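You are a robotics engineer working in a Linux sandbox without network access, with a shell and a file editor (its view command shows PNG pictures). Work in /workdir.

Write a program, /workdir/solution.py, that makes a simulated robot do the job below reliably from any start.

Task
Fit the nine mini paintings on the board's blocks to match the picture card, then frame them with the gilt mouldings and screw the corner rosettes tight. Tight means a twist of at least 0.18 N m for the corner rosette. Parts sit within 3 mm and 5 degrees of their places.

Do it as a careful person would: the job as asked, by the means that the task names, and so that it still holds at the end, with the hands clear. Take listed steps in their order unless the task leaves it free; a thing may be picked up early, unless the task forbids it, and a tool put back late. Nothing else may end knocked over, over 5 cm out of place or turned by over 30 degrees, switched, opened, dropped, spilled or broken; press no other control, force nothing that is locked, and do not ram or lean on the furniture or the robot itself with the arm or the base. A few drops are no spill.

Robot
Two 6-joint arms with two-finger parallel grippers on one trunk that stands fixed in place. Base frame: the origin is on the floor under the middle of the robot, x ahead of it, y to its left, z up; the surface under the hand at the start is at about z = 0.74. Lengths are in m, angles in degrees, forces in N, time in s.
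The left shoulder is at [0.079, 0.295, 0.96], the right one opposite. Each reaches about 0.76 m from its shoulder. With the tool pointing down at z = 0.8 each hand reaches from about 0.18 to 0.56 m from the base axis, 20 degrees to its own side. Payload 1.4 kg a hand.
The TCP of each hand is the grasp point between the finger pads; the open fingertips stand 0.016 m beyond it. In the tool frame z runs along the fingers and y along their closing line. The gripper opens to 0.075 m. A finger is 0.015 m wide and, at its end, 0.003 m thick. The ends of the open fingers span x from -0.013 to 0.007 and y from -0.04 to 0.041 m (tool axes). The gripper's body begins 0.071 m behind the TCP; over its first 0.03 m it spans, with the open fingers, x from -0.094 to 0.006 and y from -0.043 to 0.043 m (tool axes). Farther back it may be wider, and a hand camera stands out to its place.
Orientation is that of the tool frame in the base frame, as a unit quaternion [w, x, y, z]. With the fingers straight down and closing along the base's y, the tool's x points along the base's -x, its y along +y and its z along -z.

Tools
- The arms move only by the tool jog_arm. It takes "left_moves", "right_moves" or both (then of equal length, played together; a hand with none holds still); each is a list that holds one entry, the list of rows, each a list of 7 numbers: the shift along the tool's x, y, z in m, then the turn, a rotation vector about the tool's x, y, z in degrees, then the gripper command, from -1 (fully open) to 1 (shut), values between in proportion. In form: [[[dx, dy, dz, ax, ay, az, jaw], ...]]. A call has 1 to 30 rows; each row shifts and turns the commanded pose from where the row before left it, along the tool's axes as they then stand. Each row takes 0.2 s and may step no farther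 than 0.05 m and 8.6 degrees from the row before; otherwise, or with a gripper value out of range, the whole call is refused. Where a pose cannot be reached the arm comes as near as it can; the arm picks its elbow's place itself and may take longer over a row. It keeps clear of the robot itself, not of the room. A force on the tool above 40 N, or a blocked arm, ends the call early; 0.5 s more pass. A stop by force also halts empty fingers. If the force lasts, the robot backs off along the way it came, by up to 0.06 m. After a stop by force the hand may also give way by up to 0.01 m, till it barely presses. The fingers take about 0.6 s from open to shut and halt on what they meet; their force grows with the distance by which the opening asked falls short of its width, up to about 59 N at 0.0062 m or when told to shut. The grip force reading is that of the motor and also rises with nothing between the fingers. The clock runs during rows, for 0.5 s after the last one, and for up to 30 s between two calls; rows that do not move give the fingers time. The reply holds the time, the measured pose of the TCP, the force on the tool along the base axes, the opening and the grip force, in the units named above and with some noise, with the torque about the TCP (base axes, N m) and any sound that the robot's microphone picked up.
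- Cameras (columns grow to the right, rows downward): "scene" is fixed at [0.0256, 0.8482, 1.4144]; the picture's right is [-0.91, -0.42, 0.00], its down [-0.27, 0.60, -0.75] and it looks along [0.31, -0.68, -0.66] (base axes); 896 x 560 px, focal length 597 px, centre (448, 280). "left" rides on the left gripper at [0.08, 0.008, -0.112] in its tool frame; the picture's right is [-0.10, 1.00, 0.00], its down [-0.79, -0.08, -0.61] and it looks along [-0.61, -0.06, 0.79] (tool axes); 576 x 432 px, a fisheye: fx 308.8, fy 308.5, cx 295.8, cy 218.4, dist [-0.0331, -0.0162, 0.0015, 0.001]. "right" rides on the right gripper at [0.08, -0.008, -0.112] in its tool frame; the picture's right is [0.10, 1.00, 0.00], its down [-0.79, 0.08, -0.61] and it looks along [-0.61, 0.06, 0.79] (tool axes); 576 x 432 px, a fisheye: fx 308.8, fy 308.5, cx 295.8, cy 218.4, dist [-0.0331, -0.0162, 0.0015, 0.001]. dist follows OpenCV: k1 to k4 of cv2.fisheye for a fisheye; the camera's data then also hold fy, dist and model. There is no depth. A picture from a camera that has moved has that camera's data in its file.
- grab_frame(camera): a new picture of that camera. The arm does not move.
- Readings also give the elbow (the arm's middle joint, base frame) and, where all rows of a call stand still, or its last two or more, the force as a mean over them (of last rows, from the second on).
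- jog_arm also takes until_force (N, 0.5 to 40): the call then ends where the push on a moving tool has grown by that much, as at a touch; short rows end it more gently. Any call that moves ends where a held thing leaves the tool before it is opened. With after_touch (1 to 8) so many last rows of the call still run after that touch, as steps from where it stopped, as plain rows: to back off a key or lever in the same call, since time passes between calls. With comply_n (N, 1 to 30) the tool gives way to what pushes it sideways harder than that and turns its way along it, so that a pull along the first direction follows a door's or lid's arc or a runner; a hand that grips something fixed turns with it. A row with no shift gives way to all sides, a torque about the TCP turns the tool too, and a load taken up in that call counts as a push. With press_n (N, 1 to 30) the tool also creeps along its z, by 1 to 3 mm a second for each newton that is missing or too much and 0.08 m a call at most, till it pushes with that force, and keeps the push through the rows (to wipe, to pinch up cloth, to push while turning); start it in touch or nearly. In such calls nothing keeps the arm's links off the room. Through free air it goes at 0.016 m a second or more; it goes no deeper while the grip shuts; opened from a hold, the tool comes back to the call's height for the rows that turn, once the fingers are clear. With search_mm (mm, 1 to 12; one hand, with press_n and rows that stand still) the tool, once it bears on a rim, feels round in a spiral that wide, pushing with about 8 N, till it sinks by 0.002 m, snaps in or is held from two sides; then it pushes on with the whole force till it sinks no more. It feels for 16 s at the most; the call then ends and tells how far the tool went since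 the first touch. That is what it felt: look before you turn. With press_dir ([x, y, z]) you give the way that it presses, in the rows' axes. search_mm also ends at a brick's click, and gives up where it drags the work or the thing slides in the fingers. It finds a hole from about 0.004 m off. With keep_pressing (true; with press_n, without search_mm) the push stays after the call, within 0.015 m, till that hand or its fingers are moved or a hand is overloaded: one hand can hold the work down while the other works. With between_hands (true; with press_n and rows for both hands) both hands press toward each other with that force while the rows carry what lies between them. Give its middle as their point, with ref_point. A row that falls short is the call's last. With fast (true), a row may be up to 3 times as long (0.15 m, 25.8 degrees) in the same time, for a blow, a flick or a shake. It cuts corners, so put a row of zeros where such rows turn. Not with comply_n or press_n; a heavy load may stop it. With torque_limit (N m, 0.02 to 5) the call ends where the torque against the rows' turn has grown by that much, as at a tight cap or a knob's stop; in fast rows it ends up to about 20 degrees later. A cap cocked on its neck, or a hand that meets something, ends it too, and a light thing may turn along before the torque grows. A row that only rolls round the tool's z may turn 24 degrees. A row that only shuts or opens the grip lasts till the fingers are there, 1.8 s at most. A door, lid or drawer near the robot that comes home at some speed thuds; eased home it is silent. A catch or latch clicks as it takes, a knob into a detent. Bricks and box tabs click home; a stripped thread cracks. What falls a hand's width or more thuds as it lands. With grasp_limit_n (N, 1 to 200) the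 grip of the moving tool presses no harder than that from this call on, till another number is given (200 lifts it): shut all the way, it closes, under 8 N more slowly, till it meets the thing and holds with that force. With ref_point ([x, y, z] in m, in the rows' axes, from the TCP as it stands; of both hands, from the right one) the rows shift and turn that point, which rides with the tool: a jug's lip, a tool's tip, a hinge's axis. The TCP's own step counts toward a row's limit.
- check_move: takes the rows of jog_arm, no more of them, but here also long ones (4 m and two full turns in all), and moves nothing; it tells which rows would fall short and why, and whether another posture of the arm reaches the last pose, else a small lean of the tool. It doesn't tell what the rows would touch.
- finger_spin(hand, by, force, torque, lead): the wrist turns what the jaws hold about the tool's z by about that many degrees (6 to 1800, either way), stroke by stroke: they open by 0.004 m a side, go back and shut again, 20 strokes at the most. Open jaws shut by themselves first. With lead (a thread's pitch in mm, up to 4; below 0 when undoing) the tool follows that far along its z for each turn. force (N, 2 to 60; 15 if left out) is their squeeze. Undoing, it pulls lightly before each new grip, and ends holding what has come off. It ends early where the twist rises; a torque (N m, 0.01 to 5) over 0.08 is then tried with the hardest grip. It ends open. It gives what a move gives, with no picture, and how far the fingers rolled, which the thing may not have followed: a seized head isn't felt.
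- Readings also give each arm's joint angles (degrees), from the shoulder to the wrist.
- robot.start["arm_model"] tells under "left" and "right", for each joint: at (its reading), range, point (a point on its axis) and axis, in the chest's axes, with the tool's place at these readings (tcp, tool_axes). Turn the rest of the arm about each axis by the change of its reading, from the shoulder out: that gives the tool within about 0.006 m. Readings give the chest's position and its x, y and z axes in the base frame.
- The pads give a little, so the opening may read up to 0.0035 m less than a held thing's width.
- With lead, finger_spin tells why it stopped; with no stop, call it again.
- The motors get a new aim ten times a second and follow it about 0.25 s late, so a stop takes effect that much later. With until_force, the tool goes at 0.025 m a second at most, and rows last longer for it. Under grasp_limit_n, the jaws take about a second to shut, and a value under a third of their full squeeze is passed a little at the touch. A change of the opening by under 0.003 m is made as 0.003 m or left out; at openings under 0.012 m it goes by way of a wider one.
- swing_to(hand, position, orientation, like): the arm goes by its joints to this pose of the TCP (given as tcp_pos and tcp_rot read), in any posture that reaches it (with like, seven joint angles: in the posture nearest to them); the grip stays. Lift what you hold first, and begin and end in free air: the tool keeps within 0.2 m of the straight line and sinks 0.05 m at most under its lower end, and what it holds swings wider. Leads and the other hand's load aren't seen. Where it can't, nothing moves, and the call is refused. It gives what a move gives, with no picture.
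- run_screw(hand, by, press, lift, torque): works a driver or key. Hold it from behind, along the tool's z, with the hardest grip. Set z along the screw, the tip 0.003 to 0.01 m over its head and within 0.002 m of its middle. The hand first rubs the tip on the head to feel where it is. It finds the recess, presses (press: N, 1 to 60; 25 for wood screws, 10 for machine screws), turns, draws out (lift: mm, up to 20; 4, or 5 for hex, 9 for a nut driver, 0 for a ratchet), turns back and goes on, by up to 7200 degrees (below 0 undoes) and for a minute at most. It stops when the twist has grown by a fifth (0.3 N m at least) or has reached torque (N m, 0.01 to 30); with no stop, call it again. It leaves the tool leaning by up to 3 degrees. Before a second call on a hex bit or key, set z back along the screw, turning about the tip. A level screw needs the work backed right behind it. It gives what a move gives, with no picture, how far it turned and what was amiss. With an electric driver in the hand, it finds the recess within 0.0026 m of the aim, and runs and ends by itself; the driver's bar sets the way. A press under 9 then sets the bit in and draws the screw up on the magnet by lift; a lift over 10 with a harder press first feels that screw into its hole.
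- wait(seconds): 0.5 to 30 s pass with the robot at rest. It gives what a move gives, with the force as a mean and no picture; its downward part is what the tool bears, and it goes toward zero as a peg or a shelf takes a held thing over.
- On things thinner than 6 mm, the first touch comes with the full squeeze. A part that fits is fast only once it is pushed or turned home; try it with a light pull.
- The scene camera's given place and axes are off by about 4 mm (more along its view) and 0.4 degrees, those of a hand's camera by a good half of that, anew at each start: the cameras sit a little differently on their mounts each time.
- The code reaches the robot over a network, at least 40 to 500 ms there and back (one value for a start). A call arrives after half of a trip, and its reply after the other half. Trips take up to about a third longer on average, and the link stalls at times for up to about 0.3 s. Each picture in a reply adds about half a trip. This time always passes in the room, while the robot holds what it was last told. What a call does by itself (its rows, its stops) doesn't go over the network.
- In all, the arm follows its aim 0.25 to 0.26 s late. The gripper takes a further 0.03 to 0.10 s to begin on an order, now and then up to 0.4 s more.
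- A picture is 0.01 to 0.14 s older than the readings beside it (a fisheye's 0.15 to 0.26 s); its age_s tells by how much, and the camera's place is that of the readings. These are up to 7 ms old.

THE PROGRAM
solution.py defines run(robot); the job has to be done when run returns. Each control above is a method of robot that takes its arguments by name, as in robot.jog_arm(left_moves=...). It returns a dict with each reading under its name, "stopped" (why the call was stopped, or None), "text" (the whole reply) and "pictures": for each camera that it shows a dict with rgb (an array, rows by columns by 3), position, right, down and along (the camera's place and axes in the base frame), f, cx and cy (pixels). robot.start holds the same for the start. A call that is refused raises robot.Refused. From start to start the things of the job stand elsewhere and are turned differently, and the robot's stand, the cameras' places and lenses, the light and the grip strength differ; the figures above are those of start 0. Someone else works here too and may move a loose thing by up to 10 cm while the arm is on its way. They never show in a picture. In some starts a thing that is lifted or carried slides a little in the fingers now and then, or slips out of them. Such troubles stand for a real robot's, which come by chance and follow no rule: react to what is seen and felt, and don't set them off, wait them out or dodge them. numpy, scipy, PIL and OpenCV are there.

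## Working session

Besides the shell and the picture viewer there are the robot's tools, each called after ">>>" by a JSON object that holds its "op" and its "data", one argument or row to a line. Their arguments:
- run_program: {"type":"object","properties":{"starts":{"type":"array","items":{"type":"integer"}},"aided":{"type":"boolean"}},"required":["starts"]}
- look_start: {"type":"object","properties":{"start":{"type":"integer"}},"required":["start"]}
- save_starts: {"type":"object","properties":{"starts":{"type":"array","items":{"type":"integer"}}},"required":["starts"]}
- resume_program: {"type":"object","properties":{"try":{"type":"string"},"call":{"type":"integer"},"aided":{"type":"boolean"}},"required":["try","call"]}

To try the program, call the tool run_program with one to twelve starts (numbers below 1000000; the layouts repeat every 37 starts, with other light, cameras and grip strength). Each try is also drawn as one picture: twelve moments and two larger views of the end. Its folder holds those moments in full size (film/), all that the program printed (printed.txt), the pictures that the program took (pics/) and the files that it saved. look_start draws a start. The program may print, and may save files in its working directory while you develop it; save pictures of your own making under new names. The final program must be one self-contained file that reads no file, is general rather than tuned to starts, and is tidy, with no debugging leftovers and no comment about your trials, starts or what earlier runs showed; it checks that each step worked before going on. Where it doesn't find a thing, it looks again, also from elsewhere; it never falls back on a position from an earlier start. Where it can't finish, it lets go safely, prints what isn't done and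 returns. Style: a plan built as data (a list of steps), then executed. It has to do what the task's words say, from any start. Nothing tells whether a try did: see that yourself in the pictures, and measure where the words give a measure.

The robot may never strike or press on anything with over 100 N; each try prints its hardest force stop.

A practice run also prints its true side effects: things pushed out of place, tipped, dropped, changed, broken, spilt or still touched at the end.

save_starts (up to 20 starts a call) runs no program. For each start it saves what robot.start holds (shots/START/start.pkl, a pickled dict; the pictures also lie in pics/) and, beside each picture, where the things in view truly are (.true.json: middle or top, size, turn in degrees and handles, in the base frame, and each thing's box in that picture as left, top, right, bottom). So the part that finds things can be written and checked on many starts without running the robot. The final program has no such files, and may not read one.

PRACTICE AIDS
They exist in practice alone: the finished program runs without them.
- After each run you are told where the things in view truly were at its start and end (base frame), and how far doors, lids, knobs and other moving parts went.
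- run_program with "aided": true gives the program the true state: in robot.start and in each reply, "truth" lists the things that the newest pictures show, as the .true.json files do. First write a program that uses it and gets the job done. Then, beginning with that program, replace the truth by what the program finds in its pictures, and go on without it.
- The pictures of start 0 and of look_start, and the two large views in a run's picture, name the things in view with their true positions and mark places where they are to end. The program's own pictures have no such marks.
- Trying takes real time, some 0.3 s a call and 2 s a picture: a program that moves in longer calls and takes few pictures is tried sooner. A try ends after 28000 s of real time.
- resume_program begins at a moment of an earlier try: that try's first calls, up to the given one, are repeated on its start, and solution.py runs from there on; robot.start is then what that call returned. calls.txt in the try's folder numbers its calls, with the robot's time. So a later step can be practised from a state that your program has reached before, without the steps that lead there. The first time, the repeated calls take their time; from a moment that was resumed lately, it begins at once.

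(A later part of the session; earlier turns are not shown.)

```bash
cd /workdir; wc -l src/*.py; ls runs | tail -30
```

```text
   109 src/a_geometry.py
   210 src/b_arm.py
   154 src/c_shapes.py
   248 src/d_vision.py
    64 src/e_calibration.py
   352 src/f_scene.py
   176 src/g_room.py
   636 src/h_job.py
    80 src/i_plan.py
  2029 total
030_start9
031_start1
031_start12
031_start2
031_start20
031_start23
031_start27
031_start32
031_start6
032_start1
032_start12
032_start23
032_start32
033_start1
033_start12
033_start2
033_start20
033_start22
033_start23
033_start32
033_start9
034_start1
034_start12
034_start120
034_start157
034_start194
034_start27
034_start46
034_start83
034_start9
```

```bash
cd /workdir; cat src/a_geometry.py src/b_arm.py src/c_shapes.py
```

```text
"""Fits nine mini paintings on a board as a picture card shows them, frames them with four
mouldings and screws four rosettes tight.

The hand cameras find all things by their known shapes, and views of the board calibrate the arms.
The job is a list of steps (see make_plan); each step looks again, acts and checks its result.
Lengths are in metres and angles in radians; a pose is a 4 x 4 matrix.
"""
from contextlib import suppress
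from dataclasses import dataclass, replace
from functools import cached_property, partial
from itertools import groupby, product

import cv2
import numpy as np
from numpy.linalg import inv, norm
from scipy.optimize import least_squares
from scipy.spatial.transform import Rotation

MM = 0.001
DEG = np.pi / 180
QUARTER = np.pi / 2
X, Y, Z = range(3)
TABLE = 0.74


class Setback(Exception):
    """Something did not go as planned; the step may be tried again."""


# ---------------------------------------------------------------------------------------- poses

def shift(x=0.0, y=0.0, z=0.0):
    offset = np.stack(np.broadcast_arrays(x, y, z), -1)
    pose = np.tile(np.eye(4), offset.shape[:-1] + (1, 1))
    pose[..., :3, 3] = offset
    return pose


def turn(axis, angle):
    pose = np.tile(np.eye(4), np.shape(angle) + (1, 1))
    i, j = (axis + 1) % 3, (axis + 2) % 3
    pose[..., i, i] = pose[..., j, j] = np.cos(angle)
    pose[..., j, i] = np.sin(angle)
    pose[..., i, j] = -np.sin(angle)
    return pose


def upright(x, y, z, yaw):
    return shift(x, y, z) @ turn(Z, yaw)


def stance(x, y, z, heading, tilt):
    """A hand's pose: its heading, and its tilt back toward its camera, in degrees."""
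    return upright(x, y, z, np.multiply(heading, DEG)) @ turn(Y, np.multiply(tilt, -DEG))


def motion(step):
    """The pose that a shift and a rotation vector (six numbers) stand for."""
    pose = shift(*step[:3])
    pose[:3, :3] = Rotation.from_rotvec(step[3:]).as_matrix()
    return pose


def step_of(pose):
    """The inverse of motion."""
    return np.concatenate([pose[..., :3, 3], Rotation.from_matrix(pose[..., :3, :3]).as_rotvec()], -1)


def place_of(pose):
    return pose[..., :3, 3]


def yaw_of(pose):
    return np.arctan2(pose[..., 1, 0], pose[..., 0, 0])


def lean_of(pose):
    return np.arccos(np.clip(pose[..., 2, 2], -1, 1))


def levelled(pose):
    return upright(*place_of(pose), yaw_of(pose))


def miss(pose, place):
    """How far a pose is from a place: sideways and upward, and by which angle."""
    step = step_of(inv(place) @ pose)
    return norm(step[:2]), step[2], norm(step[3:])


def apply(pose, points):
    return np.asarray(points) @ np.swapaxes(pose[..., :3, :3], -1, -2) + (
        place_of(pose) if pose.ndim == 2 else place_of(pose)[..., None, :])


def wrap(angle, period=2 * np.pi):
    return (angle + period / 2) % period - period / 2


def unit(vectors):
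    return vectors / (norm(vectors, axis=-1, keepdims=True) + 1e-12)


def rigid(axes, place):
    """The pose with the given place whose axes come nearest to the given columns."""
    left, _, right = np.linalg.svd(axes)
    pose = shift(*place)
    pose[:3, :3] = left @ right
    return pose
# ----------------------------------------------------------------------------------------- arms
# A hand's frame lies between the ends of the fingers: z runs up the fingers, y along their
# closing line and x away from the hand's camera.

SHOULDER_OUT, UPPER_ARM, FOREARM_OUT, FOREARM, WRIST = 0.02, 0.264, -0.06, 0.245, 0.074
KINK = np.arctan2(-FOREARM_OUT, FOREARM)
WRIST_TO_TCP = shift(0.044, 0, 0.1664)
TCP_TO_HAND = shift(0.0025, 0, 0.016) @ turn(Y, np.pi)
JOINT_LOW = np.array([-100, -85, 20, -84, -84, -114]) * DEG
JOINT_HIGH = np.array([100, 114, 168, 84, 84, 114]) * DEG
BACKLASH = np.array([0.145, 0.058, 0.056, 0.02, 0.07, 0.048]) * DEG
FRICTION_LAG = np.array([0.08, 0.64, 0.32, 0.12, 0.2, 0.17]) * DEG + BACKLASH
STEADY_ELBOW = 35 * DEG
FULLY_OPEN = 0.075
FLEX = 0.15 * MM  # how far the fingertips give for each newton, unseen by the motors
# How far off a calibration may be: six joints, the base's place and lean, the camera's mount.
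CALIBRATION_SPREAD = np.array([3 * DEG] * 6 + [6 * MM] * 3 + [0.5 * DEG] * 2 + [1.5 * MM] * 3 + [0.3 * DEG] * 3)


def camera_pose(picture):
    return rigid(np.array([picture[axis] for axis in ("right", "down", "along")]).T, picture["position"])


class Arm:
    """One arm: its calibrated kinematics, and moves that make up for the friction of its joints."""

    def __init__(self, robot, name):
        self.robot, self.name = robot, name
        self.side = 1 if name == "left" else -1
        self.base = shift(0.06, 0.3 * self.side, 0.96)
        self.calibration, self.frame = np.zeros(len(CALIBRATION_SPREAD)), np.eye(4)
        self.joints, self.sag = np.zeros(6), np.zeros(6)
        self.read(robot.start)
        self.aim = self.motors
        self.given_mount = inv(self.tcp_at(self.motors) @ TCP_TO_HAND) @ camera_pose(robot.start["pictures"][name])
        self.opening = FULLY_OPEN
        self.fingertips = self.held = self.load = None

    def tcp_at(self, joints):
        """Where the motors put the TCP at these joint angles."""
        q = np.moveaxis(joints, -1, 0)
        return (self.base @ turn(Z, q[0]) @ shift(SHOULDER_OUT) @ turn(Y, q[1]) @ shift(z=UPPER_ARM)
                @ turn(Y, q[2]) @ shift(FOREARM_OUT, 0, FOREARM) @ turn(Y, q[3]) @ shift(z=WRIST)
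                @ turn(X, q[4]) @ turn(Z, q[5]) @ WRIST_TO_TCP)

    def base_error(self):
        return self.frame @ self.base @ motion(np.append(self.calibration[6:11], 0)) @ inv(self.base)

    def hand_at(self, joints):
        """Where the hand truly is at these joint readings."""
        return self.base_error() @ self.tcp_at(joints + self.calibration[:6]) @ TCP_TO_HAND

    def mount(self):
        return shift(*self.calibration[11:14]) @ self.given_mount @ motion(np.r_[0, 0, 0, self.calibration[14:]])

    def solve(self, hand, limit=JOINT_LOW[2] - KINK):
        """Joint readings for hand poses, and how much reach is to spare (below 0: it falls short)."""
        wrist = inv(self.base_error() @ self.base) @ hand @ inv(WRIST_TO_TCP @ TCP_TO_HAND)
        x, y, z = np.moveaxis(place_of(wrist), -1, 0)
        swing = np.arctan2(y, x)
        axes = turn(Z, -swing) @ wrist
        pitch = np.arctan2(axes[..., 0, 2], axes[..., 2, 2]) % (2 * np.pi)
        sway = -np.arcsin(np.clip(axes[..., 1, 2], -1, 1))
        roll = np.arctan2(axes[..., 1, 0], axes[..., 1, 1])
        out = np.hypot(x, y) - SHOULDER_OUT - WRIST * np.sin(pitch)
        up = z - WRIST * np.cos(pitch)
        lower = np.hypot(FOREARM_OUT, FOREARM)
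        longest = UPPER_ARM ** 2 + lower ** 2 + 2 * UPPER_ARM * lower * np.cos(limit)
        spare = np.sqrt(np.maximum(longest - up ** 2, 0)) - out
        out = out + np.minimum(spare, 0)
        bend = np.arccos(np.clip((out ** 2 + up ** 2 - UPPER_ARM ** 2 - lower ** 2) / (2 * UPPER_ARM * lower), -1, 1))
        shoulder = np.arctan2(out, up) - np.arctan2(lower * np.sin(bend), UPPER_ARM + lower * np.cos(bend))
        joints = np.stack([swing, shoulder, bend + KINK, pitch - shoulder - bend - KINK, sway, roll], -1)
        return joints - self.calibration[:6], spare

    def reaches(self, hand, margin=0.0):
        """Whether the hand can take these poses, with some length and angle to spare."""
        joints, spare = self.solve(hand)
        room = np.minimum(joints - JOINT_LOW, JOINT_HIGH - joints)[..., [0, 1, 3, 4, 5]].min(-1)
        return (spare >= margin) & (room >= margin * 5) & (joints[..., 2] <= JOINT_HIGH[2])

    def meets_body(self, hands, points):
        """Whether these points of the hand come too near the robot's platform or the arm's own column."""
        nominal = self.tcp_at(self.solve(hands)[0]) @ TCP_TO_HAND
        x, y, z = np.moveaxis(np.concatenate([apply(nominal, points), apply(hands, points) + (0.01, 0, 0.01)], -2), -1, 0)
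        return ((x < 0.176) & (abs(y) < 0.46) & (z < 0.875) | (np.hypot(x - 0.06, abs(y) - 0.3) < 0.085)).any(-1)

    def read(self, reply):
        """Takes in a reply; the TCP's reading refines the coarser joint readings."""
        self.posture = list(reply[self.name + "_joint angles"])
        angles, sign = np.array(self.posture) * DEG, -self.side
        joints = np.array([sign * angles[0], angles[1], angles[3], angles[4],
                           sign * (angles[5] - QUARTER), sign * angles[6]])
        w, *xyz = reply[self.name + "_tcp_rot"]
        tcp = rigid(Rotation.from_quat([*xyz, w]).as_matrix(), reply[self.name + "_tcp_pos"])
        errors = step_of(inv(tcp) @ self.tcp_at(joints + np.vstack([np.zeros(6), np.eye(6) * 1e-5])))
        errors /= [0.1 * MM] * 3 + [0.06 * DEG] * 3
        slopes = np.vstack([(errors[1:] - errors[0]).T / 1e-5, np.eye(6) / (0.04 * DEG)])
        self.set_motors(joints - np.linalg.lstsq(slopes, np.append(errors[0], np.zeros(6)), rcond=None)[0])
        self.gap = reply[self.name + "_gripper_width"]
        self.force = np.array(reply[self.name + "_wrist_force"])
        self.torque = np.array(reply[self.name + "_ft_torque"])

    def read_camera(self, picture):
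        """Takes in the camera's place that comes with a picture: it is newer than the last reply."""
        hand = self.base_error() @ camera_pose(picture) @ inv(self.given_mount)
        self.set_motors(self.solve(hand, limit=0)[0] + self.calibration[:6])

    def set_motors(self, angles):
        """The joints trail their motors by the play in their gears."""
        self.motors, self.joints = angles, np.clip(self.joints, angles - BACKLASH, angles + BACKLASH)

    @property
    def hand(self):
        return self.hand_at(self.joints)

    def pause(self, seconds):
        self.read(self.robot.wait(seconds=seconds))

    def send(self, aims, **options):
        """Plays joint aims as rows of jog_arm. Returns why it stopped early, or None."""
        jaw = float(np.clip(1 - 2 * self.opening / FULLY_OPEN, -1, 1))
        for first in range(0, len(aims), 30):
            chunk = np.vstack([self.aim, aims[first:first + 30]])
            tcps = self.tcp_at(chunk)
            steps = step_of(inv(tcps[:-1]) @ tcps[1:]) / ([1] * 3 + [DEG] * 3)
            fast = norm(steps[:, :3], axis=1).max() > 0.049 or norm(steps[:, 3:], axis=1).max() > 8.5
            reply = self.robot.jog_arm(**{self.name + "_moves": [[[*row, jaw] for row in steps.tolist()]]},
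                                       **options, **({"fast": True} if fast else {}))
            self.read(reply)
            stopped = reply["stopped"] or next((key for key in reply if "out of reach" in key), None)
            self.aim = chunk[-1]
            if stopped:
                self.pause(0.5)
                self.aim = self.motors
                return stopped
        return None

    def follow(self, path, rest=1, free=True, **options):
        """Follows joint angles; each aim leads its joint by the lag that friction and weight cause.
        In free air, the lag that remains corrects the guess of what the weight does."""
        path = np.vstack([self.joints, path])
        way = np.clip((self.aim - self.joints - self.sag) / FRICTION_LAG, -1, 1)
        aims = []
        for before, joints in zip(path, path[1:]):
            way = np.clip(way + (joints - before) / (0.05 * DEG), -1, 1)
            aims.append(np.clip(joints + self.sag + way * FRICTION_LAG, JOINT_LOW - 3 * DEG, JOINT_HIGH + 3 * DEG))
            if free:
                self.joints = np.clip(self.joints, joints - 0.5 * DEG, joints + 0.5 * DEG)
        stopped = self.send(np.array(aims + aims[-1:] * rest), **options)
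        if stopped:
            raise Setback(stopped)
        if free and self.joints[2] > STEADY_ELBOW:
            lag = self.aim - self.joints
            moved = (self.joints - path[0]) * way > 0.05 * DEG
            sag = np.where(moved, (self.sag + lag - way * FRICTION_LAG) / 2, self.sag)
            self.sag = np.clip(np.clip(sag, lag - 1.3 * FRICTION_LAG, lag + 1.3 * FRICTION_LAG), -2 * DEG, 2 * DEG)

    def route(self, waypoints, stride=0.045, start=None):
        """Joint angles along straight lines through hand poses; the roll keeps within its range."""
        path = [self.joints if start is None else self.solve(start)[0]]
        for goal in waypoints:
            joints = np.array([path[-1], self.solve(goal)[0]])
            ends = self.hand_at(joints)
            angles = Rotation.from_matrix(ends[:, :3, :3]).as_euler("ZYX")
            angles[:, 0] = joints[:, 0] - joints[:, 5] + wrap(angles[:, 0] - joints[:, 0] + joints[:, 5])
            count = 1 + int(max(norm(np.diff(place_of(ends), axis=0)) / stride, norm(np.diff(angles, axis=0)) / (15 * DEG)))
            yaw, pitch, roll = np.linspace(*angles, count + 1)[1:].T
            poses = upright(*np.linspace(*place_of(ends), count + 1)[1:].T, yaw) @ turn(Y, pitch) @ turn(X, roll)
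            path.extend(np.clip(self.solve(poses)[0], JOINT_LOW - DEG, JOINT_HIGH + DEG))
        return np.array(path[1:])

    def go(self, *waypoints, stride=0.045, **options):
        self.follow(self.route(waypoints, stride), **options)

    def settle(self, goal, within, tries=3):
        """Corrects small errors until the fingertips are at the goal, within a distance or one for each axis."""
        for _ in range(tries):
            error = step_of(inv(goal) @ self.hand)
            if norm(error[:3] / within) < 1 and norm(error[3:]) < np.max(within) * 20:
                break
            self.go(goal)

    def haul(self, goal):
        """Drags something heavy over the table, hardly pressing down. Each step adds to the aim what the
        joints lack, so that the hand keeps its lean against the drag. It ends early where the grip slips."""
        gap = self.gap
        for _ in range(30):
            (x, y, _), yaw = place_of(self.hand) - place_of(goal), yaw_of(self.hand @ inv(goal))
            steps = max(np.hypot(x, y) / 0.012, abs(yaw) / (4 * DEG))
            if steps < 0.3 or self.gap < gap - 4 * MM:
                break
            x, y, yaw = np.multiply((x, y, yaw), max(1 - 1 / steps, 0))
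            height = self.hand[2, 3] + (self.force[Z] - 1) * 0.7 * MM
            near = upright(goal[0, 3] + x, goal[1, 3] + y, height, yaw) @ shift(*-place_of(goal)) @ goal
            self.send(self.aim + np.outer((0.33, 0.67, 1, 1, 1), self.solve(near)[0] - self.joints))
        self.go(self.hand, free=False)

    def grip(self, opening, **options):
        self.opening = opening
        self.send(np.array([self.aim] * 2), **options)

    def reset_aim(self):
        """Sets the aim outright: a stop or a tool of the robot moves it by an unknown amount."""
        aim = self.joints + self.sag
        tcp = self.tcp_at(aim)
        *xyz, w = Rotation.from_matrix(tcp[:3, :3]).as_quat().tolist()
        with suppress(self.robot.Refused):
            self.read(self.robot.swing_to(hand=self.name, position=place_of(tcp).tolist(), orientation=[w, *xyz], like=self.posture))
            self.aim = aim
# --------------------------------------------------------------------------------------- shapes
# Each thing's frame lies under its middle, with z up. A shape is a list of upright prisms.

BLUE, WOOD, DARK, BLOCK = (105, 135, 165), (175, 120, 70), (62, 52, 45), (225, 165, 100)
GOLD, RED, WHITE, PALE, GREY = (165, 120, 42), (150, 30, 35), (225, 215, 195), (170, 160, 140), (130, 135, 140)
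BOARD_HALF, BOARD_TOP, MAT_HALF, MAT_TOP = 0.127, 0.012, 0.1025, 0.0159
BLOCK_HALF, BLOCK_TOP, BLOCK_PITCH = 0.0144, 0.0228, 0.066
STUD_OUT, STUD_TOP = 0.1147, 0.0335
TILE_HALF, TILE_PITCH = 0.027, 0.071
CELLS = list(product((1, 0, -1), repeat=2))


@dataclass
class Prism:
    """An outline (counter-clockwise) between two heights, in a colour on a ground. Without a ground the
    colour is a picture, and the edges may show as any step of colour. A dark side shows its upper
    edge as well as its lower one. Heights, ground and darkness may be given side by side."""
    outline: np.ndarray
    bottom: object
    top: object
    colour: object
    ground: object
    spacing: float = 4 * MM
    dark_sides: object = False

    @cached_property
    def rim(self):
        """Points along the outline, the outward direction at each, and the number of its side."""
        points, outward, sides = [], [], []
        for side, (start, end) in enumerate(zip(self.outline, np.roll(self.outline, -1, 0))):
            count = max(1, round(norm(end - start) / self.spacing))
            inset = (count > 4) * np.linspace(0.3, -0.3, count)
            points.extend(start + (end - start) * ((np.arange(count) + 0.5 + inset) / count)[:, None])
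            outward.extend([unit(end - start) @ [[0, -1, 0], [1, 0, 0]]] * count)
            sides.extend([side] * count)
        return np.array(points), np.array(outward), np.array(sides)

    @cached_property
    def hull(self):
        points = np.vstack([self.outline, self.rim[0][::3]])
        return np.vstack([np.c_[points, np.full(len(points), z)] for z in (np.min(self.bottom), np.max(self.top))])

    def covers(self, points, margin=0.0):
        """Whether these points (x, y) lie within the outline, widened by a margin."""
        outward = unit(np.roll(self.outline, -1, 0) - self.outline) @ [[0, -1], [1, 0]]
        return (points @ outward.T < (self.outline * outward).sum(1) + margin).all(-1)

    def moved(self, pose):
        return replace(self, outline=self.outline @ pose[:2, :2].T + pose[:2, 3],
                       bottom=np.add(self.bottom, pose[2, 3]), top=np.add(self.top, pose[2, 3]))


def box(half_x, half_y=None, x=0.0, y=0.0):
    return np.array([(1, 1), (-1, 1), (-1, -1), (1, -1)]) * (half_x, half_y or half_x) + (x, y)


def disc(radius, sides):
    angles = np.arange(sides) * 2 * np.pi / sides
    return np.c_[np.cos(angles), np.sin(angles)] * radius


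def painting_shape(art):
    return [Prism(box(0.0251), 0, 0.012, art, None, 2 * MM, True)]


BOARD = [Prism(box(BOARD_HALF), 0.003, BOARD_TOP, WOOD, BLUE, 7 * MM),
         Prism(box(MAT_HALF), 0.0128, MAT_TOP, DARK, WOOD, 6 * MM),
         *(Prism(box(BLOCK_HALF, None, i * BLOCK_PITCH, j * BLOCK_PITCH), BLOCK_TOP, BLOCK_TOP, BLOCK, DARK)
           for i, j in CELLS)]
STUDS = [Prism(box(0.007, None, x, y), BOARD_TOP, STUD_TOP, GREY, WOOD) for x, y in box(STUD_OUT)]
MOULDING_SHAPE = [Prism(np.array([(126.5, 11.9), (-126.5, 11.9), (-102.7, -11.9), (102.7, -11.9)]) * MM,
                        0, (0.013, 0.0125, 0.012, 0.0125), GOLD, BLUE, 3 * MM, (False, True, False, True))]
MOULDING_ENDS = np.array([(-0.1, 0, 0), (0.1, 0, 0)])
MITRES = [replace(MOULDING_SHAPE[0], ground=(GOLD, BLUE, GOLD, BLUE), spacing=1.5 * MM, dark_sides=False)]
LAID_MOULDING = [replace(MOULDING_SHAPE[0], bottom=(-0.009, 0, MAT_TOP - BOARD_TOP, 0), ground=(BLUE, GOLD, DARK, GOLD))]
OUTER_EDGE, INNER_EDGE = ([replace(LAID_MOULDING[0], ground=ground)] for ground in ((BLUE, GOLD, GOLD, GOLD), (GOLD, GOLD, DARK, GOLD)))
ROSETTE_SHAPE = [Prism(disc(0.016, 48), 0, 0.0093, GOLD, BLUE), Prism(disc(0.0049, 16), 0.0122, 0.0126, RED, GOLD)]
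SET_ROSETTE = [replace(ROSETTE_SHAPE[0], ground=GOLD)]
GEM = [replace(ROSETTE_SHAPE[1], outline=disc(0.0049, 32))]
CARD = [Prism(box(0.1365), 0, 0, GOLD, WHITE, 10 * MM), Prism(box(0.1106), 0, 0, DARK, GOLD, 8 * MM),
        *(Prism(box(TILE_HALF, None, i * TILE_PITCH, j * TILE_PITCH), 0, 0, GREY, DARK, 8 * MM) for i, j in CELLS)]
CARD_SHEET = np.c_[box(0.215, 0.154, 0.06), np.zeros(4)]
CARD_STAND = turn(X, 60 * DEG) @ shift(0, 0.153)
FINGERTIP = np.array([(0, 38.0), (7, 35.7), (12, 42.7), (0, 40.5)]) * MM
FINGERTIPS = [Prism(outline, 0, 0, (45, 42, 40), GREY, 0.7 * MM) for outline in (FINGERTIP, FINGERTIP[::-1] * (1, -1))]
FINGERTIP_PLANE = shift(-0.0035) @ turn(Y, -QUARTER)


@dataclass(eq=False)
class Kind:
    """A kind of part: its width between the fingers, how far above its foot the fingertips hold it,
    the hand's greatest tilt when fitting it, how the hand may stand to it (degrees) and where along it,
    how the hand may roll about the fingers, and the part's turns that look different."""
    name: str
    width: float
    depth: float
    most_tilt: float
    headings: tuple
    offsets: tuple = (0,)
    rolls: tuple = (0,)
    yaws: tuple = (0,)

    @cached_property
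    def grips(self):
        """The heading, offset, roll and tilt of each grasp."""
        return np.array(list(product(self.headings, self.offsets, self.rolls, TILTS))).T

    @cached_property
    def grasps(self):
        """The hand's pose on the part in each grasp."""
        heading, offset, roll, tilt = self.grips
        return turn(Z, heading * DEG) @ stance(offset, 0, self.depth + PINCH, 0, tilt) @ upright(0, 0, -PINCH, roll * DEG)


TILTS = (-25, -15, 0, 10, 20, 30, 40, 47)
PINCH = 3 * MM
PAINTING = Kind("painting", 0.05, 3 * MM, 20, (0, 90, 180, 270), yaws=tuple(range(0, 360, 15)))
MOULDING = Kind("moulding", 0.024, 7 * MM, 30, (0, 180), (-0.055, 0, 0.055), yaws=tuple(range(0, 180, 4)))
ROSETTE = Kind("rosette", 0.032, 2.5 * MM, 10, (0,))
NUDGE = replace(MOULDING, width=0, depth=3 * MM, offsets=(0,))
FINGER = Kind("finger", 0, 1 * MM, 47, tuple(range(0, 360, 15)), rolls=(-90, 0, 90))
MIDDLE_BLOCK = replace(PAINTING, name="board", width=2 * BLOCK_HALF, depth=MAT_TOP + 2 * MM)
MIDDLE_PAINTING = replace(PAINTING, name="board", depth=MAT_TOP + 4 * MM)

BACKS = {PAINTING: [*painting_shape(np.full((9, 9, 3), WHITE, np.float32)), Prism(box(0.015), 0.012, 0.012, np.full((9, 9, 3), PALE, np.float32), None)],
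         ROSETTE: [Prism(disc(0.016, 48), 0.0033, 0.0126, GOLD, BLUE), Prism(disc(0.0028, 12), 0.0126, 0.0126, DARK, GOLD)]}

# Where the parts belong, in the board's frame; the top of the card's picture points away from the robot.
PAINTING_PLACES = [upright(row * BLOCK_PITCH, column * BLOCK_PITCH, MAT_TOP, -QUARTER) for row, column in CELLS]
MOULDING_PLACES = [turn(Z, quarters * QUARTER) @ shift(0, STUD_OUT, BOARD_TOP) for quarters in (3, 0, 2, 1)]
ROSETTE_PLACES = [shift(x, y, STUD_TOP) for x, y in box(STUD_OUT)]
SUNK, SEATED = -2 * MM, -8 * MM  # a rosette's height over its place when on its stud, and when screwed home


def finger_points(gap, side):
    """Points whose hull hides as much of a hand camera's picture as one finger does."""
    return np.array([(-0.0035, 0, 0), (0.0035, 0, 0), (-0.0035, 0.003, 0), (0.0035, 0.003, 0), (-0.003, 0.02, 0.055),
                     (0.004, 0, 0.072), (0.004, 0.033, 0.071), (0.06, 0, 0.072), (0.06, 0.025, 0.072)]
                    ) * (1, side, 1) + (0, side * gap / 2, 0)


def palm_points(gap):
    half = max(0.045, gap / 2 + 0.022)
    return np.array(list(product((0.004, 0.096), (-half, half), (0.072, 0.125))))


def hand_cloud(gap):
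    """Points all over the fingers, the gripper's body and the camera, in the hand's frame."""
    tip = np.array([(-3.5, 0, 0), (3.5, 0, 0), (-3.5, 3, 0), (3.5, 3, 0)]) * MM
    root = np.array([(4, 0, 72), (60, 0, 72), (-3, 28, 72), (75, 25, 72)]) * MM
    finger = np.vstack([tip + (root - tip) * share for share in (0, 0.07, 0.15, 0.25, 0.4, 0.6, 0.8, 1)]) + (0, gap / 2, 0)
    body = list(product((0.004, 0.05, 0.096), (-0.06, 0, 0.06), (0.072, 0.1, 0.125)))
    camera = np.vstack([np.eye(3), -np.eye(3)]) * 0.016 + (-0.0775, 0, 0.128)
    return np.vstack([finger, finger * (1, -1, 1), body, camera, [(-0.03, 0, 0.125), (0.13, 0, 0.2)]])
```

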